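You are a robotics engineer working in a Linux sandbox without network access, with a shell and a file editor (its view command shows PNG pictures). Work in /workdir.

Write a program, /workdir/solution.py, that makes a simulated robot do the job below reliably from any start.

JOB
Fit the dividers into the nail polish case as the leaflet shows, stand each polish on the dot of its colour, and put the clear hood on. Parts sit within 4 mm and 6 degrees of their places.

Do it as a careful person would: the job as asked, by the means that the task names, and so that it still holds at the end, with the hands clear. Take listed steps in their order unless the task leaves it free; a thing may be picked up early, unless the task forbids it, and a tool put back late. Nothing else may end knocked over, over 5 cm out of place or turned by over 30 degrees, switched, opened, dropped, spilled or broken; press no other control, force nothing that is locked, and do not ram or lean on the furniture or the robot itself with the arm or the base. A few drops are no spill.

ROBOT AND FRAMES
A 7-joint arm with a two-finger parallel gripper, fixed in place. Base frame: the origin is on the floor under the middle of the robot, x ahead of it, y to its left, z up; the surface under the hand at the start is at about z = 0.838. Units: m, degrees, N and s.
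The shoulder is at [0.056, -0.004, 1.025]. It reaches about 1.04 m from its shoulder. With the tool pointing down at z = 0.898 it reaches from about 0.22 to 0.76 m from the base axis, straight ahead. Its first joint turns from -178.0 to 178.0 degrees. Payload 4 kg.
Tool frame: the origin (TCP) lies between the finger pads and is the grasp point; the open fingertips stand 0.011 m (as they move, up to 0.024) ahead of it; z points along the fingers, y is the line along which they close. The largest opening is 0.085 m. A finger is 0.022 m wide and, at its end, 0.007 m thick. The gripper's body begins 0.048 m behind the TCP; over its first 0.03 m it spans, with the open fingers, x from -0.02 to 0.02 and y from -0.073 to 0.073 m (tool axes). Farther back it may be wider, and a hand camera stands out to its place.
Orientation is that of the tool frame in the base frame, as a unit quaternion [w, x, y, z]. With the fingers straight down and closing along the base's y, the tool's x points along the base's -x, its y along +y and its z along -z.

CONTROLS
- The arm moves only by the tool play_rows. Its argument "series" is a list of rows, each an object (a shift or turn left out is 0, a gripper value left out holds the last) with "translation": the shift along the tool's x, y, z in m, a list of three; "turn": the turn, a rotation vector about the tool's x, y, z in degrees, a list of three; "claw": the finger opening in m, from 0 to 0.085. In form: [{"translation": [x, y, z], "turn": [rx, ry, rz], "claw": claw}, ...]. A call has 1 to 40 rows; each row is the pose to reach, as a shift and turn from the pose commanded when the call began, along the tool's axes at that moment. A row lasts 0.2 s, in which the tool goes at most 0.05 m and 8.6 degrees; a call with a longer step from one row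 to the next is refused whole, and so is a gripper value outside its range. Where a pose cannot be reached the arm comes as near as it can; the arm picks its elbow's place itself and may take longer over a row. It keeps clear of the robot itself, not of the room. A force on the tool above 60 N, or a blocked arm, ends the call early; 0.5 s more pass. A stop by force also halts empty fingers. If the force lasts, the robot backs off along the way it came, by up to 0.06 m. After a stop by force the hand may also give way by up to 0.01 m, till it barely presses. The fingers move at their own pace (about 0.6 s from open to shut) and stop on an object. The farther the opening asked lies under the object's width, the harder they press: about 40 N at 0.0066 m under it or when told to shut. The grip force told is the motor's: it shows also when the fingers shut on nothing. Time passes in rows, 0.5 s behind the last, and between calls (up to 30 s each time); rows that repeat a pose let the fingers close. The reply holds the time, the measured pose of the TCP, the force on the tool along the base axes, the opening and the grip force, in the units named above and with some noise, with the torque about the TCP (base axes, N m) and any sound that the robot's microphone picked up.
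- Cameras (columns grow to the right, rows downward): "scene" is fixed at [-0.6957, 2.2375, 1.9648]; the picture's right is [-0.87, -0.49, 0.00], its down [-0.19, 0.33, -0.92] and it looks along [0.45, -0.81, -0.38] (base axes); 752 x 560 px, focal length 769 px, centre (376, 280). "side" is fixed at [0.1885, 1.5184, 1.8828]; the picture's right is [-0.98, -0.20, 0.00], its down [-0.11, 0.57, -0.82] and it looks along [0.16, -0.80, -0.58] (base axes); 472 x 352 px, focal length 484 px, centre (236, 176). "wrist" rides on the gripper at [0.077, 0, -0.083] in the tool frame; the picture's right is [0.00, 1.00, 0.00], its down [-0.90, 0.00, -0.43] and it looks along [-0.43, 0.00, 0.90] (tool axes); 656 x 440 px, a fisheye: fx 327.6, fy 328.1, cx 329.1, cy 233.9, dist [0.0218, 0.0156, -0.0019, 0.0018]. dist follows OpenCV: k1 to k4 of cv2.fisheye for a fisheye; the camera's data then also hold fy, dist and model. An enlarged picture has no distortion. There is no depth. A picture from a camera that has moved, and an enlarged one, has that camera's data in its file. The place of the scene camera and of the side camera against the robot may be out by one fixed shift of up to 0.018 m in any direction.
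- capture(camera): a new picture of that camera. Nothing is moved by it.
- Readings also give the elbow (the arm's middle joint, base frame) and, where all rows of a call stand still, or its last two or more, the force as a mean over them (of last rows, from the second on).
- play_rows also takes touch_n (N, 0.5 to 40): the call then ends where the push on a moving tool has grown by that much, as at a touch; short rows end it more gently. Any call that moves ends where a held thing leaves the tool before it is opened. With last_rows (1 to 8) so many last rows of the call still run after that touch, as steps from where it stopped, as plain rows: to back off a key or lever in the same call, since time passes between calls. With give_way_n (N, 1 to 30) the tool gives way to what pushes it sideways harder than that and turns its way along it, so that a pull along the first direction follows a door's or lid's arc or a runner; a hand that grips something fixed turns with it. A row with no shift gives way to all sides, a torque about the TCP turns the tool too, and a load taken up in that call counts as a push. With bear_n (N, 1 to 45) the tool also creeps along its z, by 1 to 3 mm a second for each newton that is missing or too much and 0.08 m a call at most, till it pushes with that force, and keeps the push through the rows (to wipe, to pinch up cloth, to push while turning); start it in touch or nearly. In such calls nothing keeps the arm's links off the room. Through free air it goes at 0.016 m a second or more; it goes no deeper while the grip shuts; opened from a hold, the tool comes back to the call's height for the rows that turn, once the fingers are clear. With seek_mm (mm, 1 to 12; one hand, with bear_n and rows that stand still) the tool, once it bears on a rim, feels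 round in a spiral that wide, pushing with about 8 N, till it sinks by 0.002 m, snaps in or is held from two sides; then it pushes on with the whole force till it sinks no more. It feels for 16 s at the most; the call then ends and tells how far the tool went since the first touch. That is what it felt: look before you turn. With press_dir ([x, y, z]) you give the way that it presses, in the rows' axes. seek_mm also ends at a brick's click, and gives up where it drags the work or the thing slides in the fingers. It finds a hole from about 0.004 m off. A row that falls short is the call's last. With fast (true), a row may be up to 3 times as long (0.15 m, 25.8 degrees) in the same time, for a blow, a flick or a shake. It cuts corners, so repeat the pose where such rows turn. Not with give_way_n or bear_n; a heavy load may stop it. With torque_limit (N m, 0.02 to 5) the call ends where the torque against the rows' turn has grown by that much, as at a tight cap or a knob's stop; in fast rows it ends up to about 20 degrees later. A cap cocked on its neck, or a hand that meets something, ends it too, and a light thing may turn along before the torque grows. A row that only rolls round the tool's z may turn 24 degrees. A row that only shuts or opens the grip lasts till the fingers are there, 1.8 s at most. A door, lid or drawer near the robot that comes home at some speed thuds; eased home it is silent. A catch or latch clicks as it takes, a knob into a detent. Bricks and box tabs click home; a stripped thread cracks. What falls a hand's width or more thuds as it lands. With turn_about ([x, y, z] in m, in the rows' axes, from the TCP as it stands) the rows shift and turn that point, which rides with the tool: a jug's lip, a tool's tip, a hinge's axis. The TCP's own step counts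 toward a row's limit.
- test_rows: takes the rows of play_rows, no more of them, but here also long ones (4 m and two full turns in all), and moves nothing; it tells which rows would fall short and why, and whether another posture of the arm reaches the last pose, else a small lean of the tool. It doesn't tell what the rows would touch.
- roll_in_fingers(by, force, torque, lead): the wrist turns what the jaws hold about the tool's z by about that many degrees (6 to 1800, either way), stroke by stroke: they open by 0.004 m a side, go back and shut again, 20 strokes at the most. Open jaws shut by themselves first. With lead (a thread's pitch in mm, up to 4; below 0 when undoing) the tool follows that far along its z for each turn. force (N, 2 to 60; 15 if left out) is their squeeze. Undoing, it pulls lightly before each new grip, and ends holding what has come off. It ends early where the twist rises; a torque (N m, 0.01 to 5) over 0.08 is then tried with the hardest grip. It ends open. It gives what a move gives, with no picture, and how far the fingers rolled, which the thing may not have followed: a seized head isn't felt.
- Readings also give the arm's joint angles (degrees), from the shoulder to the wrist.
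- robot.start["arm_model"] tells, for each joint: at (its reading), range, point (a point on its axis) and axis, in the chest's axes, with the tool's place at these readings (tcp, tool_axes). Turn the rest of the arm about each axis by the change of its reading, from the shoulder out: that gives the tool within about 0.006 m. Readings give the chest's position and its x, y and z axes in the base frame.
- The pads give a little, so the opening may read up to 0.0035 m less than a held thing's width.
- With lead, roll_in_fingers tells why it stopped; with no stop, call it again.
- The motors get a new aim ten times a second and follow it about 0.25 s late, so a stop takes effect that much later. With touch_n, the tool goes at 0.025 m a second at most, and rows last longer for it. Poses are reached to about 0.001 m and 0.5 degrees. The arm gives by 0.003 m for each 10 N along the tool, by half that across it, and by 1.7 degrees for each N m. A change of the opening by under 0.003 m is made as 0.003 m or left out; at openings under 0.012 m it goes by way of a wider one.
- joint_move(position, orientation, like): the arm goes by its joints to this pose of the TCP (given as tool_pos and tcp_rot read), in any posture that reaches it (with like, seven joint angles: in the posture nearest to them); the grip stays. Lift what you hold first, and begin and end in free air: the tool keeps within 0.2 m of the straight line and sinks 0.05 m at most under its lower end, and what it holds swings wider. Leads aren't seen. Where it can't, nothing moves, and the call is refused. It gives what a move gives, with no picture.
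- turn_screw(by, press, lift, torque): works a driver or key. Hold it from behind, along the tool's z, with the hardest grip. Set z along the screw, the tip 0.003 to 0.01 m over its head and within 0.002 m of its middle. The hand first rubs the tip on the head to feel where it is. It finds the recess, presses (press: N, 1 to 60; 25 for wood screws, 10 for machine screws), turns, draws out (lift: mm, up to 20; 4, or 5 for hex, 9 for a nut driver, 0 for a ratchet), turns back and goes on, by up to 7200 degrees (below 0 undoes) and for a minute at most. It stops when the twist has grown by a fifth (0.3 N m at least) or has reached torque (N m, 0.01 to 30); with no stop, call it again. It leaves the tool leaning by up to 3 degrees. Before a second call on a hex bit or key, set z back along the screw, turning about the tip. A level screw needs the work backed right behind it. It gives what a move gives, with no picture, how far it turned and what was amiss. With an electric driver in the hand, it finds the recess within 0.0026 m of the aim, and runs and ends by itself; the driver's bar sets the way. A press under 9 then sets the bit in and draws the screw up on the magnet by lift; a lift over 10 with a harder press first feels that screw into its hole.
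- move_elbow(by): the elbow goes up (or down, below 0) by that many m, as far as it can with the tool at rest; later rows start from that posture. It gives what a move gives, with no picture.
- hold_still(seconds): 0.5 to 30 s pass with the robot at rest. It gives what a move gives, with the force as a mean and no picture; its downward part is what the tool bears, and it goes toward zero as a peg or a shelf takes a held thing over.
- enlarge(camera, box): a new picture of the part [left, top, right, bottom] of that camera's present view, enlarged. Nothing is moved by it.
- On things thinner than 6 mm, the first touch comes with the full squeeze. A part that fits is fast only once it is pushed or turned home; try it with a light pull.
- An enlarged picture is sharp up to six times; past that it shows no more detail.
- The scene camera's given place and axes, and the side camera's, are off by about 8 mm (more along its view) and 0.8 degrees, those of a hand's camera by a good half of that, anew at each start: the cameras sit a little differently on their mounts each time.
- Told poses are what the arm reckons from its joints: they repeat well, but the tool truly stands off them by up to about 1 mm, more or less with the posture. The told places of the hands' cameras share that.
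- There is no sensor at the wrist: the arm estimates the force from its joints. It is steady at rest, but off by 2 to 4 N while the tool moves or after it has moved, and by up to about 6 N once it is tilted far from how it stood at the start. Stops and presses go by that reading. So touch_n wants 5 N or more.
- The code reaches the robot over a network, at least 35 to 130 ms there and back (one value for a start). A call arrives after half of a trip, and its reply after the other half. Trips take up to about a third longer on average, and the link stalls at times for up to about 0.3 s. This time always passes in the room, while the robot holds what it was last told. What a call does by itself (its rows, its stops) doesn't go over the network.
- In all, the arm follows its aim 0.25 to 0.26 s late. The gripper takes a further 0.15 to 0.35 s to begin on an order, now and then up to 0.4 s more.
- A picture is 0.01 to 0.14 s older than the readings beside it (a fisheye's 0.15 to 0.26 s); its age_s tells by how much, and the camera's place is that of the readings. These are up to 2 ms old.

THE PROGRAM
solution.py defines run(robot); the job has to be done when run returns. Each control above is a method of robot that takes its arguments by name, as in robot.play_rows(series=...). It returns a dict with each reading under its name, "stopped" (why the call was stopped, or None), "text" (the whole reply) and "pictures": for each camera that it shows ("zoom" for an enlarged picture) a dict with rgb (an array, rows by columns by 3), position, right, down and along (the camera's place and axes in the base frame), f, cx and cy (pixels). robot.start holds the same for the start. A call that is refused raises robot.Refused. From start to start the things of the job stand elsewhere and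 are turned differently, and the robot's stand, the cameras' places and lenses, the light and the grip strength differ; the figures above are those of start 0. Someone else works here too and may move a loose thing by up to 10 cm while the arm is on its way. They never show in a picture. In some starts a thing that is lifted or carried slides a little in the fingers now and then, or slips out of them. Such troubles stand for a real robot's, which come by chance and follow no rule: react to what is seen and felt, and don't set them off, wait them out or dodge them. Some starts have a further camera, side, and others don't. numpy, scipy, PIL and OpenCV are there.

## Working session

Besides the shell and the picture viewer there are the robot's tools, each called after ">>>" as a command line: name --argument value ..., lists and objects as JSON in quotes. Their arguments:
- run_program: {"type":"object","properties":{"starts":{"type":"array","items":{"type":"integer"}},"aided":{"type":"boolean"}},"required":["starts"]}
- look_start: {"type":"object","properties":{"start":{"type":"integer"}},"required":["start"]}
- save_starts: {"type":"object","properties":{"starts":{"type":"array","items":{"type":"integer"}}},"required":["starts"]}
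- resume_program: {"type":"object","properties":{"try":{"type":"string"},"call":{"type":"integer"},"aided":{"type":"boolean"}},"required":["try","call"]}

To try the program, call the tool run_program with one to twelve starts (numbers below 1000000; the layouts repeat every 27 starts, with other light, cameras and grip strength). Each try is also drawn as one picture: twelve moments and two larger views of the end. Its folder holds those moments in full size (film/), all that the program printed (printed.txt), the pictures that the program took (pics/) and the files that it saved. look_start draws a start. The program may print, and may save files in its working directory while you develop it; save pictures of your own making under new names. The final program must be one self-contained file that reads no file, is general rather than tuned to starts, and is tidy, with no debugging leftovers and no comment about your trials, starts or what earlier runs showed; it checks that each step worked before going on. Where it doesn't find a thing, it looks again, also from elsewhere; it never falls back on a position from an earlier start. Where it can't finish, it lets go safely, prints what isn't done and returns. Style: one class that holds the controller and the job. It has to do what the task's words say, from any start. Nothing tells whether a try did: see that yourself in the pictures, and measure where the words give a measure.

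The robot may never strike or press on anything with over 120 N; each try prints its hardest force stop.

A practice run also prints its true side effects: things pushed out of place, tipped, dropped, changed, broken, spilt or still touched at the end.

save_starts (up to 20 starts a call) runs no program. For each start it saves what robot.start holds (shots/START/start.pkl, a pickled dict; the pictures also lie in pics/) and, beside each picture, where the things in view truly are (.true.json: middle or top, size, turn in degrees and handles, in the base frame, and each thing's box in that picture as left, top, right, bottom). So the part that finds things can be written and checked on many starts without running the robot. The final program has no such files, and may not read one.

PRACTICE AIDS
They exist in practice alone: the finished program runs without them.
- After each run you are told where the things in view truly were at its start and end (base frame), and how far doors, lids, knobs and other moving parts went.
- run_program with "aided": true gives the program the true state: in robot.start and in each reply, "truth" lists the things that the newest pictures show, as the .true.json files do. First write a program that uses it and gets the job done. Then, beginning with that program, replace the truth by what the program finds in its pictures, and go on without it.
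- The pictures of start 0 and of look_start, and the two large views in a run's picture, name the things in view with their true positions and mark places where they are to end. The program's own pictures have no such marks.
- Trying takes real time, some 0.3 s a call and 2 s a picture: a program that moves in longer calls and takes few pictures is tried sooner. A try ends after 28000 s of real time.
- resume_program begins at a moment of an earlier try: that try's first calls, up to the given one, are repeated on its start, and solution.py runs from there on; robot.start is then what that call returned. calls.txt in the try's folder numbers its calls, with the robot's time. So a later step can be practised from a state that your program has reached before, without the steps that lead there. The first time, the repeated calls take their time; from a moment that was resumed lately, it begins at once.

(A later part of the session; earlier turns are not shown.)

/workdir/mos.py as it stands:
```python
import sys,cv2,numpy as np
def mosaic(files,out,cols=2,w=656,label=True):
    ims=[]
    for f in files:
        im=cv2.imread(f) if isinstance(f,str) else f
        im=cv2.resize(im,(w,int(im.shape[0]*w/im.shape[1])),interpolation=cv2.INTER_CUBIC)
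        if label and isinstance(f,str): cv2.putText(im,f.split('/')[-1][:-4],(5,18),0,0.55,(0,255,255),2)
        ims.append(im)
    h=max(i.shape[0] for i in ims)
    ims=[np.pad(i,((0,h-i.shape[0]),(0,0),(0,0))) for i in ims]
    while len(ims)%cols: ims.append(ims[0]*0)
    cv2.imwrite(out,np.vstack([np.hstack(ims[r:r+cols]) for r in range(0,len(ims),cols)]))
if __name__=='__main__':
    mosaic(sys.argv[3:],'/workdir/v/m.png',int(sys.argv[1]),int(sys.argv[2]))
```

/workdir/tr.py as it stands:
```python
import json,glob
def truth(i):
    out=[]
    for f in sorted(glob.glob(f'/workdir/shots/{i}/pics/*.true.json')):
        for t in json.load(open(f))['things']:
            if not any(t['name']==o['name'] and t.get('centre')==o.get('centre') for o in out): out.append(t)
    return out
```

```bash
cd /workdir && cat dev.py | head -80; cat ls.sh; ls -d */ ; ls tries 2>/dev/null | tail -10; grep -n "again\|SEAT\|near " $(ls -d */037_start216)/log.txt | cut -c1-200 | head -60
```

```text
import pickle,glob,os,sys,time
import numpy as np, cv2
src=''.join(open(f).read() for f in sorted(glob.glob('/workdir/src/*.py')))
open('/workdir/sol.py','w').write(src)
sys.path.insert(0,'/workdir')
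from sol import *
import sol
def oldview(f,mount=np.zeros(6),bal=np.ones(3)/170):
    d=pickle.load(open(f,'rb')); v=read_view(d['pic'],mount,bal,d['w']); v.truth=d['truth']; return v
def bgr(v): return np.clip((v.rgb*v.balance)[:,:,::-1]*170,0,255).astype(np.uint8).copy()
def draw(im,v,frame,outline,col=(0,255,255),k=1):
    _,px,t,n=edge_probe(v,frame,outline)
    for p,tt in zip(px,t): cv2.line(im,tuple((((p-tt*.7+.5)*k-.5)*16).astype(int)),tuple((((p+tt*.7+.5)*k-.5)*16).astype(int)),col,1,cv2.LINE_AA,4)
    return im
from mos import mosaic
def show(ims,cols=3,w=656): mosaic(ims,'/workdir/v/m.png',cols,w)
def g8(a,lo=0,hi=1): return cv2.cvtColor((np.clip((a-lo)/(hi-lo),0,1)*255).astype(np.uint8),cv2.COLOR_GRAY2BGR)
def lv(f,mount=None):
    d=pickle.load(open(f,'rb')); v=read_view(d['pic'],d['mount'] if mount is None else mount,d['bal'],d['w']); v.truth=d['truth']; v.d=d; return v
def fmt(f): return '%s yaw %.2f tilt %s'%((f[:3,3]*1e3).round(2),np.degrees(azimuth(f[:3,0])),np.degrees(np.cross(UP,f[:3,2])[:2]).round(2))
def big(v,k=1.5): return cv2.resize(bgr(v),None,fx=k,fy=k,interpolation=cv2.INTER_CUBIC)
def tframe(t,z=None): return flat_pose(*t['centre'][:2],t['foot_top_z'][0] if z is None else z,np.radians(t['yaw']))
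def tget(v,name): return [t for t in v.truth if t['name']==name]
def records(run):
    out=[]
    for p in sorted(glob.glob(f'/workdir/runs/{run}/rec*.pk')):
      with open(p,'rb') as f:
        while True:
            try: out.append(pickle.load(f))
            except EOFError: break
    return out
def pic_of(rep):
    p=dict(list(rep['pictures'].values())[0]); p['rgb']=cv2.imdecode(p['rgb'],1); return p
def views_of(run,mount=np.zeros(6),bal=np.ones(3)/170,lo=1,hi=9999):
    V={}; w=.085
    for n,(name,kw,rep) in enumerate(records(run)):
        w=rep.get('grip_width',w)
        if name in('capture','enlarge') and lo<=n<=hi: V[n]=read_view(pic_of(rep),mount,bal,w)
    return V
from tr import truth
LAY=list(range(27))
def data(i):
    run=[r for r in ('013','012','011','010') if os.path.exists(f'/workdir/runs/{r}_start{i}/cal.pk') and (r,i)!=('013',6)][0]+f'_start{i}'
    m,bal,case,row,n=pickle.load(open(f'/workdir/runs/{run}/cal.pk','rb'))
    V=list(views_of(run,m,bal,lo=n).values())
    T={}
    for t in truth(i): T.setdefault(t['name'],[]).append(t)
    return Record(case=case,row=row,S=[v for v in V if v.dist is not None],Z=[v for v in V if v.dist is None],T=T,run=run,m=m,bal=bal)
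def axis_err(f,t):
    c=f[:3,3]+.036*f[:3,2]; return '%s tilt %.0f/%d'%(((c-t['centre'])*1e3).round(1),tilt_of(f),t['tilt'])
def roomim(room,things,k=3):
    solid=room.gaps<0; h=np.where(solid.any(0),room.heights[len(room.heights)-1-np.argmax(solid[::-1],0)],COUNTER)
    im=cv2.applyColorMap((ramp(h,COUNTER,1.16)*255).astype(np.uint8),cv2.COLORMAP_TURBO)
    im[room.board&~solid.any(0)]=(80,140,180); im[room.counter&~room.board&~solid.any(0)]=(90,90,90)
    im=cv2.resize(im,None,fx=k,fy=k,interpolation=cv2.INTER_NEAREST)
    for n,f in things.items():
        p=grid_index(room.grid,carry(f,bounds(n)))*k+k/2
        cv2.polylines(im,[cv2.convexHull(p.astype(np.int32))],True,(255,255,255),1)
    return im[::-1]
np.set_printoptions(suppress=True,linewidth=200)
def job(run):
    room,th,row,m,bal,n=pickle.load(open(f'/workdir/runs/{run}/room.pk','rb'))
    R=records(run); W=[]; w=.085
    for _,_,rep in R: w=rep.get('grip_width',w); W.append(w)
    return Record(room=room,th=th,row=row,m=m,bal=bal,n=n,R=R,view=lambda k:read_view(pic_of(R[k][2]),m,bal,W[k]))
def state(run,n): return Record(**pickle.load(open(f'/workdir/v/state_{run}_{n}.pk','rb')))
exec(open('/workdir/rec.py').read().split('class Rec')[0].replace('def fmt','def fmt2'))
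import json
def plain(run):
    """An unrecorded run, from its saved pictures."""
    P={int(os.path.basename(p).split('_')[0]):p for p in glob.glob(f'/workdir/runs/{run}/pics/*_[zw]*.json')}
    def pic(n):
        d=json.load(open(P[n])); d['rgb']=cv2.imread(P[n][:-4]+'png')[:,:,::-1].copy(); return d
    f=f'/workdir/v/plain_{run}.pk'
    if not os.path.exists(f):
        Z=sorted(n for n in P if 'zoom' in P[n]); first=Z[0]; nxt=min(n for n in P if n>first and 'wrist' in P[n]); ov=pic(max(n for n in P if n<first))
        bal=1/np.median(ov['rgb'][ov['rgb'].min(-1)>90],0); v=read_view(ov,np.zeros(6),bal,.085)
        case=find_case([v],level(v.place,0)+.1*unit(level(v.place-SHOULDER,0)),.15)[0][1]
        V=[read_view(pic(n),np.zeros(6),bal,.085) for n in Z if n<nxt]; m,case=calibrate(V,case,np.zeros(6))
        if bal.min()<1/235: bal=balance_by_floor(V,case)
#!/bin/bash
# ls.sh run startpattern n : short log
grep -vE '^\[[0-9]+\]    (play|straighten)|route|candidate|inspected|case again|search case' runs/$1/log.txt | awk "/$2/{f=1} f" | sed 's/ tilt \[[^]]*\]//g; s/ d\[[^]]*\] r\[[^]]*\]//; s/array//g; s/  */ /g' | cut -c1-${4:-120} | head -${3:-40}
old/
pics/
runs/
shots/
src/
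src_030/
src_ctx4_before/
src_old1/
start0/
v/
71:[61] again grey 1 0.9315 1.0 d[-0.2  1.  -0. ] r[-0.2 -0.   0.1] [ 551.9 -233.6  846.1] yaw 173.6 tilt [-0.2  0. ]
115:[101] case again 0.8666 d[-0.6 -0.9  0. ] r[ 0.  -0.   0.1] [ 583.  -100.2  850. ] yaw -91.3 tilt [-0. -0.]
120:[106] case again 0.8875 d[0.  0.1 0. ] r[ 0. -0.  0.] [ 583.1 -100.2  850. ] yaw -91.3 tilt [-0. -0.]
128:[112] near grey 1 [ 0.553 -0.232  0.863] 0.3786 [ 552.3 -232.3  844.7] yaw 173.8 tilt [ 0.7 -0.3]
148:[120] again grey 1 0.8299 1.0 d[0.1 0.3 0. ] r[ 0.1 -0.  -0. ] [ 552.2 -232.6  844.7] yaw 173.8 tilt [ 0.7 -0.3]
157:[128] case again 0.9444 d[-0.2  0.1 -0. ] r[-0.   0.  -0.1] [ 583.2 -100.1  850. ] yaw -91.4 tilt [-0. -0.]
169:[139] case again 0.8614 d[0.1 0.1 0. ] r[0.  0.  0.1] [ 583.3 -100.2  850. ] yaw -91.3 tilt [-0. -0.]
170:[139] again grey 1 0.8059 1.0 d[0.  0.4 0. ] r[ 0.3 -0.  -0.1] [ 603.7 -100.7  850. ] yaw -91.4 tilt [-0.  -0.3]
171:[139] SEAT grey 1 0.4228
175:[141] again grey 2 0.9315 1.0 d[-0.3  0.7  0. ] r[-0.6 -0.  -0. ] [ 547.8 -271.5  846.1] yaw 173.7 tilt [-0.8  0.1]
222:[183] case again 0.8594 d[-0.3 -1.  -0. ] r[ 0.  -0.   0.2] [582.9 -99.9 850. ] yaw -91.3 tilt [-0. -0.]
227:[188] case again 0.8847 d[0.4 0.4 0. ] r[0. 0. 0.] [ 583.3 -100.3  850. ] yaw -91.3 tilt [-0. -0.]
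228:[188] again grey 1 0.8281 1.0 d[0.1 0.5 0. ] r[ 0.2 -0.  -0.1] [ 603.8 -100.9  850. ] yaw -91.4 tilt [-0.  -0.2]
229:[188] SEAT grey 1 0.5574
237:[194] near grey 2 [ 0.554 -0.246  0.863] 0.3417 [ 550.4 -246.1  852.9] yaw 163.1 tilt [2.8 6.1]
264:[208] again grey 2 0.9318 1.0 d[-0.  -0.1  0. ] r[-0.5  0.1 -0. ] [ 550.5 -246.1  853. ] yaw 163.1 tilt [3.2 5.8]
273:[216] case again 0.9243 d[-0.3  0.1 -0. ] r[ 0.  -0.  -0.1] [ 583.4 -100.   850. ] yaw -91.4 tilt [-0. -0.]
285:[227] case again 0.905 d[ 0.   0.1 -0. ] r[ 0.  -0.   0.1] [ 583.4 -100.1  850. ] yaw -91.3 tilt [-0. -0.]
286:[227] again grey 1 0.7531 1.0 d[ 0.   0.2 -0. ] r[ 0.2  0.  -0.1] [ 603.6 -100.6  850. ] yaw -91.4 tilt [-0.  -0.2]
287:[227] SEAT grey 1 0.1953
288:[227] again grey 2 0.7361 1.0 d[ 0.1 -0.  -0. ] r[ 0.  -0.  -0.1] [563.4 -99.8 850. ] yaw -91.4 tilt [-0. -0.]
289:[227] SEAT grey 2 0.1203
293:[229] again brown 1 0.9254 1.0 d[0.2 1.3 0. ] r[-0.3  0.  -0.3] [ 542.8 -308.9  846. ] yaw 173.6 tilt [ 0.4 -0. ]
338:[270] case again 0.848 d[ 0.4 -1.2 -0. ] r[ 0.  -0.   0.2] [583.  -99.9 850. ] yaw -91.3 tilt [-0. -0.]
343:[275] case again 0.8874 d[0.2 0.2 0. ] r[0. 0. 0.] [ 583.2 -100.2  850. ] yaw -91.2 tilt [-0. -0.]
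344:[275] again grey 1 0.8352 1.0 d[0.1 0.6 0. ] r[ 0.4 -0.  -0.1] [ 603.8 -100.7  850. ] yaw -91.4 tilt [-0.  -0.4]
345:[275] SEAT grey 1 0.6184
346:[275] again grey 2 0.7978 1.0 d[-0.   0.4 -0. ] r[ 0.3 -0.  -0.1] [563.7 -99.7 850. ] yaw -91.3 tilt [-0.  -0.3]
347:[275] SEAT grey 2 0.4386
355:[281] near brown 1 [ 0.542 -0.308  0.863] 0.4964 [ 542.5 -309.1  844.1] yaw 173.3 tilt [-0.3 -0.1]
382:[295] again brown 1 0.9198 1.0 d[-0.1 -0.2  0. ] r[-0.7 -0.   0.1] [ 542.6 -308.9  844.1] yaw 173.4 tilt [ 0.4 -0.1]
391:[303] case again 0.7505 d[ 0.3  0.1 -0. ] r[-0.  -0.  -0.1] [ 583.3 -100.5  850. ] yaw -91.4 tilt [-0. -0.]
403:[314] case again 0.8955 d[-0.1  0.  -0. ] r[ 0.  -0.   0.1] [ 583.4 -100.4  850. ] yaw -91.3 tilt [-0. -0.]
404:[314] again grey 1 0.7626 1.0 d[-0.1  0.4 -0. ] r[ 0.5 -0.  -0.1] [ 603.8 -100.8  850. ] yaw -91.4 tilt [-0.  -0.5]
405:[314] SEAT grey 1 0.4152
406:[314] again grey 2 0.8481 1.0 d[0.2 1.5 0. ] r[ 2.1  0.  -0.1] [ 564.8 -100.1  850. ] yaw -91.4 tilt [-0.  -2.1]
407:[314] SEAT grey 2 1.4822
408:[314] again brown 1 0.6807 1.0 d[ 0.1  0.6 -0. ] r[-0.1 -0.  -0.3] [ 582.9 -122.8  850. ] yaw -1.6 tilt [-0.1 -0. ]
409:[314] SEAT brown 1 0.5553
413:[316] again hood 0.4005 1.0 d[0.5 1.5 0. ] r[-0.   0.   0.5] [ 527.2 -445.8  842.9] yaw 84.5 tilt [-0.  -0.1]
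429:[330] again hood 0.7421 1.0 d[-0.8 -0.5  0.1] r[ 0.  -0.   0.2] [ 345.9 -449.3  838.1] yaw 84.2 tilt [0. 0.]
433:[332] again brown 2 0.8962 1.0 d[0.  0.6 0. ] r[-0.8  0.  -0.4] [ 538.7 -346.7  846. ] yaw 173.6 tilt [ 0.1 -0. ]
442:[340] case again 0.7238 d[-0.  -0.1 -0. ] r[-0.   0.  -0.1] [ 583.3 -100.3  850. ] yaw -91.4 tilt [-0. -0.]
454:[351] case again 0.8858 d[0.2 0.4 0. ] r[0.  0.  0.1] [ 583.6 -100.5  850. ] yaw -91.3 tilt [-0. -0.]
455:[351] again grey 1 0.678 1.0 d[0.  0.4 0. ] r[ 0.6  0.  -0.1] [ 604. -101.  850.] yaw -91.4 tilt [-0.  -0.6]
456:[351] SEAT grey 1 0.3734
457:[351] again grey 2 0.6438 1.0 d[ 0.1  0.2 -0. ] r[ 0.3  0.  -0.1] [ 563.8 -100.1  850. ] yaw -91.4 tilt [-0.  -0.3]
458:[351] SEAT grey 2 0.2095
459:[351] again brown 1 0.5318 1.0 d[ 0.5  0.2 -0. ] r[-0.1  0.   0.1] [ 583.7 -123.3  850. ] yaw -1.2 tilt [-0.1  0. ]
460:[351] SEAT brown 1 1000.0
467:[357] near brown 1 [ 0.583 -0.124  0.867] 0.4034 [ 582.6 -123.   883.4] yaw 178.5 tilt [-0.1  1. ]
468:[357] again brown 2 0.4934 1.0 d[ 0.1  1.  -0. ] r[ 0.3 -0.  -0.3] [584.3 -76.6 850. ] yaw -1.5 tilt [ 0.3 -0. ]
469:[357] SEAT brown 2 1000.0
476:[363] near brown 2 [ 0.584 -0.078  0.867] 0.3883 [584.5 -76.7 882.8] yaw -1.2 tilt [0.3 1.1]
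514:[398] case again 0.8118 d[-0.6 -1.4 -0. ] r[ 0.  -0.  -0.1] [ 583.1 -100.   850. ] yaw -91.3 tilt [-0. -0.]
519:[403] case again 0.8579 d[0.1 0.5 0. ] r[0. 0. 0.] [ 583.5 -100.1  850. ] yaw -91.3 tilt [-0. -0.]
520:[403] again grey 1 0.7189 1.0 d[-0.1  0.5  0. ] r[ 0.6  0.  -0.1] [ 604.  -100.4  850. ] yaw -91.4 tilt [-0.  -0.6]
521:[403] SEAT grey 1 0.467
522:[403] again grey 2 0.7948 1.0 d[0.  1.5 0. ] r[ 2.4  0.  -0.1] [565.1 -99.7 850. ] yaw -91.3 tilt [-0.1 -2.4]
523:[403] SEAT grey 2 1.5089
```

```bash
cd /workdir && cat src/a_head.py
```

```text
"""Assemble the nail polish case: dividers, nine polishes, hood."""
from collections import Counter
from contextlib import suppress
from itertools import product
from types import SimpleNamespace as Record

import cv2
import numpy as np
from scipy import ndimage
from scipy.optimize import least_squares
from scipy.spatial import cKDTree
from scipy.spatial.transform import Rotation

# Measures in m. Heights of parts count from their own foot.
COUNTER = 0.838
BOARD = COUNTER + 0.008
FLOOR = COUNTER + 0.012
WALL = 0.034
BASE = np.array([0.078, 0.069])
RIM = np.array([0.0707, 0.0616])
PITCH = np.array([0.046, 0.040])
DOT = 0.012
PLATE, BEVEL = 0.004, 0.001
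LENGTH = {'grey': 0.1312, 'brown': 0.1132}
SLOT = {'grey': 0.023, 'brown': 0.020}
HOOD = np.array([0.0755, 0.0665, 0.0787])
KNOB, KNOB_TOP = 0.012, 0.104
BODY = np.array([[0.0, 0.014], [0.001, 0.0149], [0.029, 0.0149], [0.031, 0.0136], [0.036, 0.008]])
CAP = np.array([[0.037, 0.0082], [0.0705, 0.0076], [0.072, 0.006]])
TALL = CAP[-1, 0]

# The leaflet's order, with each dot's place in the case's own axes.
DOTS = {'teal': (1, 1), 'blue': (0, 1), 'purple': (-1, 1),
        'green': (1, 0), 'white': (0, 0), 'pink': (-1, 0),
        'yellow': (1, -1), 'orange': (0, -1), 'red': (-1, -1)}
# A colour's range of hue, how softly that ends, and the saturations at which it is full and gone again.
PAINT = {'teal': (165, 192, 10, 0.33, 2), 'blue': (215, 240, 10, 0.40, 2), 'purple': (262, 292, 10, 0.40, 2),
         'green': (95, 145, 12, 0.36, 2), 'pink': (308, 343, 8, 0.18, 0.62), 'yellow': (51, 66, 4, 0.38, 2),
         'orange': (20, 34, 4, 0.52, 2), 'red': (348, 371, 7, 0.52, 2), 'wood': (37, 48, 4, 0.20, 0.8),
         'brown': (8, 30, 5, 0.30, 2), 'brass': (44, 58, 4, 0.48, 2)}
# The layers that show a divider however it lies.
SHEEN = {'grey': 'slate', 'brown': 'tan'}
# Red, green and blue against the counter's: the case's floor, and the bright surfaces that may burn out in a picture.
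FLOOR_COLOUR = np.array([0.46, 0.47, 0.508])
BRIGHT = np.array([[1.1, 1.1, 1.1], [1.03, 0.95, 0.77], [1.03, 0.92, 0.66], [1.03, 0.6, 0.18], [1.23, 0.88, 0.46],
                   [1.04, 0.96, 0.27], [1.27, 1.26, 0.63], [1.01, 0.69, 0.8], [1.22, 0.95, 1.13], [1.1, 0.33, 0.25],
                   [1.14, 0.44, 0.51], [0.84, 0.52, 1.14], [0.43, 0.68, 1.25], [0.42, 0.99, 0.54], [0.39, 0.99, 1.03]])

UP = np.array([0.0, 0.0, 1.0])
MIDDLE = WALL / 2 * UP
CAMERA = np.array([0.077, 0.0, -0.083])
CAMERA_AXES = np.array([[0.0, -0.9028, -0.43], [1.0, 0.0, 0.0], [0.0, -0.43, 0.9028]])
OPEN = 0.085
RECENT_LAYERS = {}


# ------------------------------------------------------------------ geometry

def unit(v):
    return v / np.maximum(np.linalg.norm(v, axis=-1, keepdims=True), 1e-12)


def ramp(x, low, high):
    return np.clip((x - low) / (high - low), 0.0, 1.0)


def wrap(angle, period=2 * np.pi):
    return (angle + period / 2) % period - period / 2


def spin(vector):
    return cv2.Rodrigues(np.asarray(vector, float))[0]


def turn_of(axes):
    return Rotation.from_matrix(axes).as_rotvec()


def heading(angle):
    return np.array([np.cos(angle), np.sin(angle), 0.0])


def azimuth(v):
    return np.arctan2(v[1], v[0])


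def level(point, z):
    return np.array([point[0], point[1], z])


def pose(place, axes):
    matrix = np.eye(4)
    matrix[:3, :3], matrix[:3, 3] = axes, place
    return matrix


def flat_pose(x, y, z, yaw):
    return pose([x, y, z], spin(yaw * UP))


def shifted(frame, shift):
    return pose(frame[:3, 3] + shift, frame[:3, :3])


def nudged(frame, change):
    """The frame shifted along, and turned about, its own axes."""
    return frame @ pose(change[:3], spin(change[3:6]))


def change_between(frame, other):
    change = np.linalg.inv(frame) @ other
    return np.concatenate([change[:3, 3], turn_of(change[:3, :3])])


def carry(frame, points):
    return points @ frame[:3, :3].T + frame[:3, 3]


def tilt_of(frame):
    return np.degrees(np.arccos(np.clip(frame[2, 2], -1, 1)))


def along(axis):
    """Axes whose z is the given direction."""
    x = unit(np.cross(axis, UP)) if abs(axis[2]) < 0.9 else unit(np.cross([0.0, 1.0, 0.0], axis))
    return np.column_stack([x, np.cross(axis, x), axis])


def hand_axes(yaw, lean=0.0):
    """Fingers down, the tool's x along yaw, the fingers leaning that way by lean."""
    return spin(yaw * UP) @ np.diag([1.0, -1.0, -1.0]) @ spin([0.0, lean, 0.0])


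def reach_of_tips(opening):
    """How far the fingertips stand ahead of the TCP."""
    return 0.024 - 0.93 * (0.0571 - np.sqrt(0.0571 ** 2 - (opening / 2 - 0.005) ** 2))


def corners(xs, ys, zs):
    return np.array([[x, y, z] for x in xs for y in ys for z in zs])


def finger_hulls(opening):
    """The fingers and their links as convex point sets in the tool's axes."""
    y, tip = opening / 2, reach_of_tips(opening)
    knee = 0.062 + 0.011 * opening / OPEN
    hulls = [np.vstack([corners((-0.011, 0.011), (y, y + 0.0075), (tip,)),
                        corners((-0.011, 0.011), (y, y + 0.013), (tip - 0.018, tip - 0.038))]),
             np.vstack([corners((-0.018, 0.018), (y, y + 0.029), (tip - 0.038,)),
                        corners((-0.02, 0.02), (0.004, knee), (-0.062, -0.078))])]
    return hulls + [hull * [1, -1, 1] for hull in hulls]


# ------------------------------------------------------------------ pictures

def project(view, points):
    local = (points - view.place) @ view.axes
    x, y, z = local[..., 0], local[..., 1], local[..., 2]
    if view.dist is None:
        scale = 1 / np.maximum(z, 1e-3)
    else:
        radius = np.maximum(np.hypot(x, y), 1e-9)
        angle = np.arctan2(radius, z)
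        scale = angle * np.polyval([*view.dist[::-1], 1.0], np.minimum(angle, 1.4) ** 2) / radius
    return np.stack([view.fx * x * scale + view.cx, view.fy * y * scale + view.cy], -1)


def sample(image, pixels):
    """The image's values at these pixels, 0 outside it."""
    flat = np.clip(pixels.reshape(-1, 2), -9, 9999).astype(np.float32)
    grid = np.vstack([flat, np.zeros((1024 - len(flat) % 1024, 2), np.float32)]).reshape(-1, 1024, 2)
    values = cv2.remap(np.asarray(image, np.float32), grid, None, cv2.INTER_LINEAR)
    return values.reshape(-1, *image.shape[2:])[:len(flat)].reshape(*pixels.shape[:-1], *image.shape[2:])


def blur(image, sigma):
    return cv2.GaussianBlur(image, (0, 0), sigma)


def aim(view, mount):
    """Set the view's place and axes from the told ones and the camera's error on its mount."""
    true = nudged(view.told, mount)
    view.place, view.axes = true[:3, 3], true[:3, :3]
    view.tool = view.told @ np.linalg.inv(pose(CAMERA, CAMERA_AXES))


def restored(rgb, balance):
    """The picture with its burnt-out channels raised to those of the bright surface that would look most alike."""
    shades = (BRIGHT[:, None] * np.linspace(0.6, 1.3, 36)[:, None] / balance).reshape(-1, 3)
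    lost = np.maximum(shades - 254, 0)
    image, burnt = rgb.astype(np.uint16), rgb.max(-1) > 248
    _, nearest = cKDTree(np.column_stack([shades - lost, 0.1 * lost.max(1)])).query(np.pad(rgb[burnt], ((0, 0), (0, 1))))
    image[burnt] += lost[nearest].astype(np.uint16)
    return image


def read_view(picture, mount, balance, opening):
    left, _, right = np.linalg.svd(np.column_stack([picture[k] for k in ('right', 'down', 'along')]))
    fisheye = picture.get('model') == 'fisheye'
    view = Record(told=pose(picture['position'], left @ right), fx=picture['f'],
                  fy=picture.get('fy', picture['f']), cx=picture['cx'] - 0.3 * fisheye,
                  cy=picture['cy'] - 0.4 * fisheye, dist=np.array(picture['dist']) if fisheye else None,
                  rgb=restored(picture['rgb'], balance), balance=np.float32(balance), token=object(),
                  ground=np.zeros(picture['rgb'].shape[:2], bool))
    aim(view, mount)
    clear = np.ones(view.rgb.shape[:2], np.uint8)
    for hull in finger_hulls(opening) + [corners((-0.021, 0.021), (-0.043, 0.043), (-0.048, -0.078))]:
        dense = (hull[:, None, None] + np.linspace(0, 1, 5)[:, None] * (hull - hull[:, None])[:, :, None])
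        pixels = np.clip(project(view, carry(view.tool, dense.reshape(-1, 3))), -2e4, 2e4)
        cv2.fillConvexPoly(clear, cv2.convexHull(pixels.round().astype(np.int32)), 0)
    margin = 2 * int(0.012 * view.fx) + 1
    view.clear = cv2.erode(clear, np.ones((margin, margin), np.uint8))
    return view


def speckle(view):
    """Where an enlarged picture shows the counter's grain, whose edges run every way."""
    millimetre = np.clip(view.fx * 1e-3 * max(-view.axes[2, 2], 0.5) / (view.place[2] - COUNTER), 1.3, 12)
    smooth = blur(layer(view, 'edges')[..., 0], 0.5 * millimetre)
    slopes = np.stack([cv2.Sobel(smooth, -1, 1, 0), cv2.Sobel(smooth, -1, 0, 1)]) * millimetre / 8
    dx, dy = slopes / (np.hypot(*slopes) + 0.02)
    xx, xy, yy = (blur(square, 1.5 * millimetre) for square in (dx * dx, dx * dy, dy * dy))
    return ramp(blur(xx + yy - np.hypot(xx - yy, 2 * xy), millimetre), 0.06, 0.2)


def hsv_of(view):
    return cv2.split(cv2.cvtColor(blur(view.rgb * view.balance, 0.8), cv2.COLOR_RGB2HSV))


def log_of(view):
    return np.log(blur(view.rgb * view.balance, 0.7) + 0.1)


def draw_layer(view, name):
    if name == 'edges':
        red, green, blue = cv2.split(log_of(view))
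        return cv2.merge([(red + green + blue) / 3, 2 * (red - green), 2 * (green - blue)])
    if name == 'tint':
        return np.clip(log_of(view) @ np.float32([2.5, -5, 2.5]), -0.45, 0.35)
    if name == 'ground':
        return speckle(view) if view.dist is None else view.ground
    hue, saturation, value = hsv_of(view)
    if name == 'slate':
        bluish = ramp(blur(log_of(view) @ np.float32([-1, 0, 1]), 1.2), 0.05, 0.09)
        return layer(view, 'grey') * ramp(value, 0.4, 0.6) * (0.4 + 0.6 * bluish)
    if name == 'tan':
        red, green, blue = cv2.split(blur(log_of(view), 1.5))
        glaring = ramp(red - green, 0.015, 0.04) * ramp(red - 2 * green + blue, 0.0, 0.02) * ramp(red + green - 2 * blue, -0.02, 0.02)
        return np.maximum(layer(view, 'brown'), 0.7 * glaring * ramp(saturation, 0.35, 0.3) * (1 - layer(view, 'ground')))
    if name == 'light':
        return np.log(value + 0.1)
    if name == 'dark':
        return ramp(value, 0.75, 0.4) * ramp(saturation, 0.45, 0.3)
    if name in ('white', 'grey'):
        return (ramp(saturation, 0.24, 0.14) * ramp(log_of(view) @ np.float32([0.5, 0.5, -1]), 0.16, 0.07)
                * (ramp(value, 0.4, 0.7) if name == 'white' else ramp(value, 1.35, 1.15)) * (1 - layer(view, 'ground')))
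    low, high, soft, full, gone = PAINT[name]
    return (ramp(abs(wrap(hue - (low + high) / 2, 360)) - (high - low) / 2, soft, 0) * ramp(value, 0.05, 0.12)
            * ramp(saturation, 0.6 * full, full) * ramp(saturation, gone, gone - 0.12))


def layer(view, name):
    """A picture of how much each pixel looks like the named colour or kind of surface."""
    key = view.token, name
    image = RECENT_LAYERS.pop(key) if key in RECENT_LAYERS else np.asarray(draw_layer(view, name), np.float32)
    RECENT_LAYERS[key] = image
    while sum(kept.nbytes for kept in RECENT_LAYERS.values()) > 55e6:
        del RECENT_LAYERS[next(iter(RECENT_LAYERS))]
    return image


def plan_grid(low, high, step):
    xs, ys = np.arange(low[0], high[0], step), np.arange(low[1], high[1], step)
    return np.stack([*np.meshgrid(xs, ys), np.zeros((len(ys), len(xs)))], -1).astype(np.float32)


def plan_map(views, name, grid, z):
    """A layer seen from above on the plane at z, as a mean over the views."""
    total, weight = np.zeros(grid.shape[:-1], np.float32), 0.3
    for view in views:
        pixels = project(view, grid + z * UP)
        clear = sample(view.clear, pixels)
        total, weight = total + clear * sample(layer(view, name), pixels), weight + clear
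    return (total / weight).astype(np.float32)


def peaks(score, count, apart):
    rows, columns = np.nonzero(score == ndimage.maximum_filter(score, apart))
    order = np.argsort(-score[rows, columns])[:count]
    return list(zip(rows[order], columns[order]))


def scan(views, pattern, centre, reach, yaws, count, step=0.002):
    """The best (score, x, y, yaw) of a pattern of (layer, z, points, weight) near the centre."""
    half = int(max(np.linalg.norm(points, axis=1).max() for _, _, points, _ in pattern) / step) + 2
    grid = plan_grid(centre[:2] - reach - half * step, centre[:2] + reach + half * step, step)
    maps = {key: blur(plan_map(views, key[0], grid, key[1]), 0.7) for key in {part[:2] for part in pattern}}
    rows, columns = grid.shape[0] - 2 * half, grid.shape[1] - 2 * half
    best, best_yaw = np.full((rows, columns), -9, np.float32), np.zeros((rows, columns))
    for yaw in yaws:
        score = np.zeros((rows, columns), np.float32)
        for name, z, points, weight in pattern:
            for i, j in np.round(points @ spin(yaw * UP)[:2, :2].T / step).astype(int) + half:
                score += maps[name, z][j:j + rows, i:i + columns] * np.float32(weight / len(points))
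        best_yaw[score > best] = yaw
        best = np.maximum(best, score)
    return [(float(best[j, i]), *grid[j + half, i + half, :2].astype(float), best_yaw[j, i])
            for j, i in peaks(best, count, int(0.03 / step))]
```

```bash
cd /workdir && cat src/b_fit.py
```

```text
# ------------------------------------------------------------------ outlines
# An outline gives, for a camera at `eye` in the thing's own axes, points on the thing's edges,
# the tangent at each (half the stretch that the point stands for) and the way out of the thing.

def line(start, end, out, spacing=0.008):
    start, end = np.array(start, float), np.array(end, float)
    count = max(1, round(np.linalg.norm(end - start) / spacing))
    points = start + (np.arange(count)[:, None] + 0.5) / count * (end - start)
    return np.hstack([points, np.tile((end - start) / count * 0.45, (count, 1)), np.tile(out, (count, 1))])


def ring(centre, radius, count):
    out = np.array([heading(a) for a in np.arange(count) * 2 * np.pi / count])
    return np.hstack([centre + radius * out, np.cross(UP, out) * radius * 1.6 / count, out])


def frame_lines(half, z, inset=0.004, sign=1):
    (a, b), (c, d) = half, half - inset
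    return np.vstack([line([-c, s * b, z], [c, s * b, z], [0, s * sign, 0]) for s in (-1, 1)]
                     + [line([s * a, -d, z], [s * a, d, z], [s * sign, 0, 0]) for s in (-1, 1)])


def box_edges(low, high, eye, creases=True, spacing=0.008):
    """The edges of a box that the eye sees: its silhouette and, if asked, those inside it."""
    found = []
    for k in range(3):
        i, j = (k + 1) % 3, (k + 2) % 3
        for si, sj in ((-1, -1), (-1, 1), (1, -1), (1, 1)):
            start, out = np.array(low, float), np.zeros(3)
            start[i], start[j] = (low, high)[si > 0][i], (low, high)[sj > 0][j]
            out[i], out[j] = si, sj
            faces = int(si * (eye[i] - start[i]) > 0) + int(sj * (eye[j] - start[j]) > 0)
            if faces == 1 or (faces == 2 and creases):
                end = start.copy()
                end[k] = high[k]
                found.append(line(start, end, out, spacing))
    return np.vstack(found)


def behind(points, eye, z):
    """Where the lines from the eye to the points cross the height z."""
    return points[:, :2] + (eye[:2] - points[:, :2]) * (z - points[:, 2:3]) / (eye[2] - points[:, 2:3])


def dots_outline(eye, colours=DOTS):
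    edges = np.vstack([ring(level(PITCH * DOTS[colour], 0.0), DOT, 16) for colour in colours])
    return edges[np.all(abs(behind(edges[:, :3], eye, WALL)) < RIM - 0.008, axis=1)]


def case_outline(eye):
    base = box_edges(level(-BASE, -0.012), level(BASE, 0.0), eye, creases=False)
    base = base[np.any(abs(behind(base[:, :3], eye, WALL)) > RIM + 0.002, axis=1)]
    return np.vstack([frame_lines(RIM, WALL), frame_lines(RIM - PLATE, WALL, sign=-1), base])


def divider_outline(eye, kind):
    half, slot = LENGTH[kind] / 2, SLOT[kind]
    edges = box_edges([-half, -PLATE / 2, 0.0], [half, PLATE / 2, WALL], eye, spacing=0.005)
    open_side = WALL if kind == 'grey' else 0.0
    edges = edges[(abs(abs(edges[:, 0]) - slot) > 0.0045) | (abs(edges[:, 2] - open_side) > 1e-4)]
    near = np.sign(eye[1]) * PLATE / 2
    cuts = [line([x, near, WALL / 2], [x, near, open_side], [-side, 0, 0], 0.006)
            for side in (-1, 1) for x in (side * 0.0026 - slot, side * 0.0026 + slot)]
    if kind == 'grey':
        cuts += [line([x, -PLATE / 2, WALL], [x, PLATE / 2, WALL], [-side, 0, 0])
                 for side in (-1, 1) for x in (side * 0.0028 - slot, side * 0.0028 + slot)]
    return np.vstack([edges] + cuts)


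def divider_ends(eye, kind):
    """The short edges, with their bevels, that an eye in the divider's own plane sees."""
    half, low = LENGTH[kind] / 2, WALL - BEVEL
    marks = [(half + BEVEL, BEVEL), (half + BEVEL, low), (half, WALL), (-half, WALL)]
    if kind == 'grey':
        marks += [(slot + x, z) for slot in (-SLOT[kind], SLOT[kind]) for x, z in ((0.0036, WALL), (-0.0026, low), (-0.0036, WALL))]
    return np.array([[np.sign(eye[0]) * x, 0, z, 0, 0.0013, 0, np.sign(eye[0] * x), 0, 0] for x, z in marks])


def hood_outline(eye):
    return box_edges(level(-HOOD, 0.0), HOOD, eye, creases=False, spacing=0.012)


def turned_outline(eye, profile, spacing=0.006):
    """The silhouette of a convex turned part, given as rows of height and radius."""
    ray = unit(profile[:, 0].mean() * UP - eye)
    side = unit(np.cross(UP, ray) + [1e-9, 0.0, 0.0])
    ahead = np.cross(ray, side)
    angles = (np.arange(16) + 0.5) * np.pi / 8
    out = np.cos(angles)[:, None] * side + np.sin(angles)[:, None] * ahead
    rim = profile[np.argmax(out[:, 2:] * profile[:, 0] + np.hypot(out[:, :1], out[:, 1:2]) * profile[:, 1], 1)]
    parts = [np.hstack([rim[:, :1] * UP + rim[:, 1:] * unit(out * [1, 1, 0]), np.cross(ray, out) * 0.0012, out])]
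    first, last = profile[profile[:, 1] > 0.9 * profile[:, 1].max()][[0, -1], 0]
    for height in np.arange(first + 0.003, last - 0.002, spacing / max(ahead[2], 0.2)):
        radius = np.interp(height, *profile.T)
        parts += [np.hstack([height * UP + s * radius * side, ahead * 0.002, s * side])[None] for s in (-1, 1)]
    return np.vstack(parts)


def covered(points, eye, profile, margin):
    """Whether the eye sees the points within a turned part's silhouette."""
    rays = unit(points - eye)
    heights = np.linspace(profile[0, 0], profile[-1, 0], 12)
    crossings = eye + rays[:, None] * ((heights - eye[2]) / np.where(abs(rays[:, 2:]) < 1e-6, 1e-6, rays[:, 2:]))[..., None]
    return np.any(np.hypot(crossings[..., 0], crossings[..., 1]) < np.interp(heights, *profile.T) + margin, 1)


def polish_outline(eye):
    body, cap = turned_outline(eye, BODY), turned_outline(eye, CAP)
    return np.vstack([body[~covered(body[:, :3], eye, CAP, 0.002)], cap[~covered(cap[:, :3], eye, BODY, 0.002)]])


def collar_outline(eye):
    """The two edges of the gold ring under a bottle's cap, on the side that faces the eye."""
    edges = np.vstack([ring(height * UP, 0.0084, 24) for height in (0.037, 0.040)])
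    facing = edges[:, 6:] @ unit(eye - 0.038 * UP) > 0.7 * np.hypot(*unit(eye - 0.038 * UP)[:2])
    edges[:, 6:] = np.sign(edges[:, 2:3] - 0.038) * UP
    return edges[facing & (unit(eye - 0.038 * UP)[2] > -0.5)]


def knob_outline(eye):
    return turned_outline(eye, np.array([[KNOB_TOP - 0.018, KNOB], [KNOB_TOP - 0.002, KNOB], [KNOB_TOP, KNOB - 0.002]]))


# ------------------------------------------------------------------ fitting

def eye_of(view, frame):
    return (view.place - frame[:3, 3]) @ frame[:3, :3]


def edge_probe(view, frame, outline):
    """The outline's points that the view shows, with their pixels, tangents and outward normals."""
    edges = outline(eye_of(view, frame))
    pixels, ahead, outside = project(view, carry(frame, np.stack(
        [edges[:, :3], edges[:, :3] + edges[:, 3:6], edges[:, :3] + 0.001 * edges[:, 6:]])))
    tangents = ahead - pixels
    normals = unit(tangents[:, ::-1] * [1, -1])
    normals *= np.where(np.sum(normals * (outside - pixels), 1) < 0, -1, 1)[:, None]
    seen = (sample(view.clear, pixels) > 0.99) & (np.linalg.norm(tangents, axis=1) > 0.7)
    return edges[seen, :3], pixels[seen], tangents[seen], normals[seen]


def edge_strength(view, name, pixels, tangents, normals, span):
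    """How strong an edge crosses each normal, pixel by pixel from -span to span."""
    steps = np.arange(-span - 1, span + 2)
    spots = (pixels[:, None, None] + steps[:, None, None] * normals[:, None, None]
             + np.linspace(-1, 1, 5)[:, None] * tangents[:, None, None])
    values = sample(layer(view, name), spots).mean(2)
    drop = values[:, :-2] - values[:, 2:]
    strength = np.linalg.norm(drop, axis=2) if drop.ndim == 3 else np.maximum(drop, 0)
    return strength * (sample(view.clear, spots[:, :, 2]) > 0.99)[:, 1:-1]


def nearest_edges(strength, expected, window):
    """The offset and strength of the best edge near each expected offset."""
    span, rows = strength.shape[1] // 2, np.arange(len(strength))
    offsets = np.arange(-span, span + 1)
    crest = np.zeros_like(strength)
    crest[:, 1:-1] = strength[:, 1:-1] * (strength[:, 1:-1] >= np.maximum(strength[:, :-2], strength[:, 2:]))
    near = np.exp(-0.5 * ((offsets - expected[:, None]) / np.reshape(window, (-1, 1))) ** 2)
    k = np.clip(np.argmax(np.sqrt(crest) * near, 1), 1, 2 * span - 1)
    before, top, after = strength[rows, k - 1], crest[rows, k], strength[rows, k + 1]
    return k - span + np.clip(0.5 * (before - after) / np.minimum(before - 2 * top + after, -1e-6), -1, 1), top


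def fit(views, frame, cues, spread, pivot=None, rounds=3):
    """Fit a thing's pose to its edges. cues: (outline, layer, weight); spread: the doubt about the
    pose, three shifts in mm and three turns in degrees, in its own axes or the pivot's. Gives the
    pose and, from 0 to 1, how well its edges are borne out."""
    offset_of_pivot = np.eye(4) if pivot is None else np.linalg.inv(frame) @ pivot

    def changed(by):
        return nudged(frame @ offset_of_pivot, by) @ np.linalg.inv(offset_of_pivot)

    spread = np.array(spread, float) * np.repeat([1e-3, np.pi / 180], 3)
    random, total, support = np.random.default_rng(0), np.zeros(6), 0.0
    for stage in range(rounds):
        reach = 0.3 ** stage
        rows = []
        for view in views:
            for outline, name, weight in cues:
                points, pixels, tangents, normals = edge_probe(view, frame, outline)
                if not len(points):
                    continue
                moved = np.stack([carry(changed(1e-4 * way), points) for way in np.eye(6)])
                slope = np.sum((project(view, moved) - pixels) * normals, 2).T * spread * 1e4
                scale = view.fx * 1e-3 / np.linalg.norm(carry(frame, points) - view.place, axis=1)
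                rows.append((view, name, pixels, tangents, normals, slope, scale, np.full(len(points), weight)))
        if not rows:
            return frame, 0.0
        slope, scale, weight = (np.concatenate([row[k] for row in rows]) for k in (5, 6, 7))
        span = int(np.clip(2.5 * reach * np.linalg.norm(slope, axis=1).max(), 8, 120))
        strength = np.vstack([edge_strength(*row[:5], span) for row in rows])
        typical = max(np.median(strength.max(1)), 0.04)
        merit = (strength / (strength + typical) * weight[:, None]).astype(np.float32)

        change, index = np.zeros(6), np.arange(len(slope))
        for width in reach * np.array([1.0, 0.5, 0.25, 0.1])[stage:]:
            smooth = ndimage.gaussian_filter1d(merit, max(0.7, 0.15 * width * np.median(np.linalg.norm(slope, axis=1))))
            trials = change + width * random.standard_normal((1200, 6)) * random.uniform(0, 1.3, (1200, 1))
            at = np.clip(np.round(trials @ slope.T).astype(int) + span, 0, 2 * span)
            change = trials[np.argmax(smooth[index, at].sum(1) / weight.sum() - 0.004 * ((total + trials) ** 2).sum(1))]

        window = np.maximum(1.2, 0.5 * scale)
        for _ in range(4):
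            offset, top = nearest_edges(strength, slope @ change, window)
            sure = top / (top + 0.5 * typical)
            trust = weight * sure / (1 + ((offset - slope @ change) / (0.6 * window)) ** 2) ** 2 / window ** 2
            change = np.linalg.solve(slope.T * trust @ slope + np.eye(6), slope.T @ (trust * offset) - total)
        borne = ramp(abs(offset - slope @ change), 1.6 * window, 0.8 * window) * ramp(top, 0.02, 0.08)
        support = float(np.sum(weight * borne) / (weight.sum() + 5))
        frame, total = changed(change * spread), total + change
    return frame, support


def contrast(views, frame, outline, name, depth=0.003):
    """How much more of a layer lies just inside the outline than just outside it."""
    inside, outside, count = 0.0, 0.0, 8.0
    for view in views:
        edges = outline(eye_of(view, frame))
        pixels = project(view, carry(frame, edges[:, :3] + np.reshape([-depth, depth], (2, 1, 1)) * unit(edges[:, 6:])))
        seen = sample(view.clear, pixels).min(0)
        values = sample(layer(view, name), pixels) * seen
        inside, outside, count = inside + values[0].sum(), outside + values[1].sum(), count + seen.sum()
    return float((inside - outside) / count)


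def balance_by_floor(views, case):
    """The colour balance for a camera in which the counter burns out, from the case's dark floor."""
    points = carry(case, corners(*zip(-PITCH / 2, PITCH / 2), (0.0,)))
    return FLOOR_COLOUR / np.median([sample(blur(view.rgb, 4), project(view, points)) for view in views], (0, 1))


def calibrate(views, case, mount):
    """Fit the camera's error on its mount, and the case's pose, to the dots in several views."""
    state = np.concatenate([mount, case[:3, 3], [azimuth(case[:3, 0])]])
    for window in (6.0, 3.0, 1.5):
        marks = []
        for view in views:
            aim(view, state[:6])
            guess = find_case([view], case[:3, 3], 0.05)[0][1] if window > 5 else flat_pose(*state[6:])
            seen, support = fit([view], guess, [(dots_outline, 'light', 1.0)],
                                np.array([1, 1, 1, 0.15, 0.15, 0.4]) * window, rounds=2)
            points, pixels, tangents, normals = edge_probe(view, seen, dots_outline)
            if support > 0.5:
                offset, _ = nearest_edges(edge_strength(view, 'light', pixels, tangents, normals, 6), 0 * pixels[:, 0], 1.5)
                marks.append((view, points, pixels + offset[:, None] * normals, normals))

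        def misfit(trial):
            errors = [trial[:3] / 0.004, trial[3:6] / 0.007, [(trial[8] - FLOOR) / 0.00005]]
            for mark_view, mark_points, mark_pixels, mark_normals in marks:
                aim(mark_view, trial[:6])
                error = np.sum((project(mark_view, carry(flat_pose(*trial[6:]), mark_points)) - mark_pixels) * mark_normals, 1)
                errors.append(error / (1 + (error / (2 * window)) ** 2) ** 0.25)
            return np.concatenate(errors)

        if len(marks) < 4:
            return None
        result = least_squares(misfit, state, x_scale=1e-3)
        state = result.x
    return (state[:6], flat_pose(*state[6:])) if np.median(abs(result.fun)) < 1.0 else None
```

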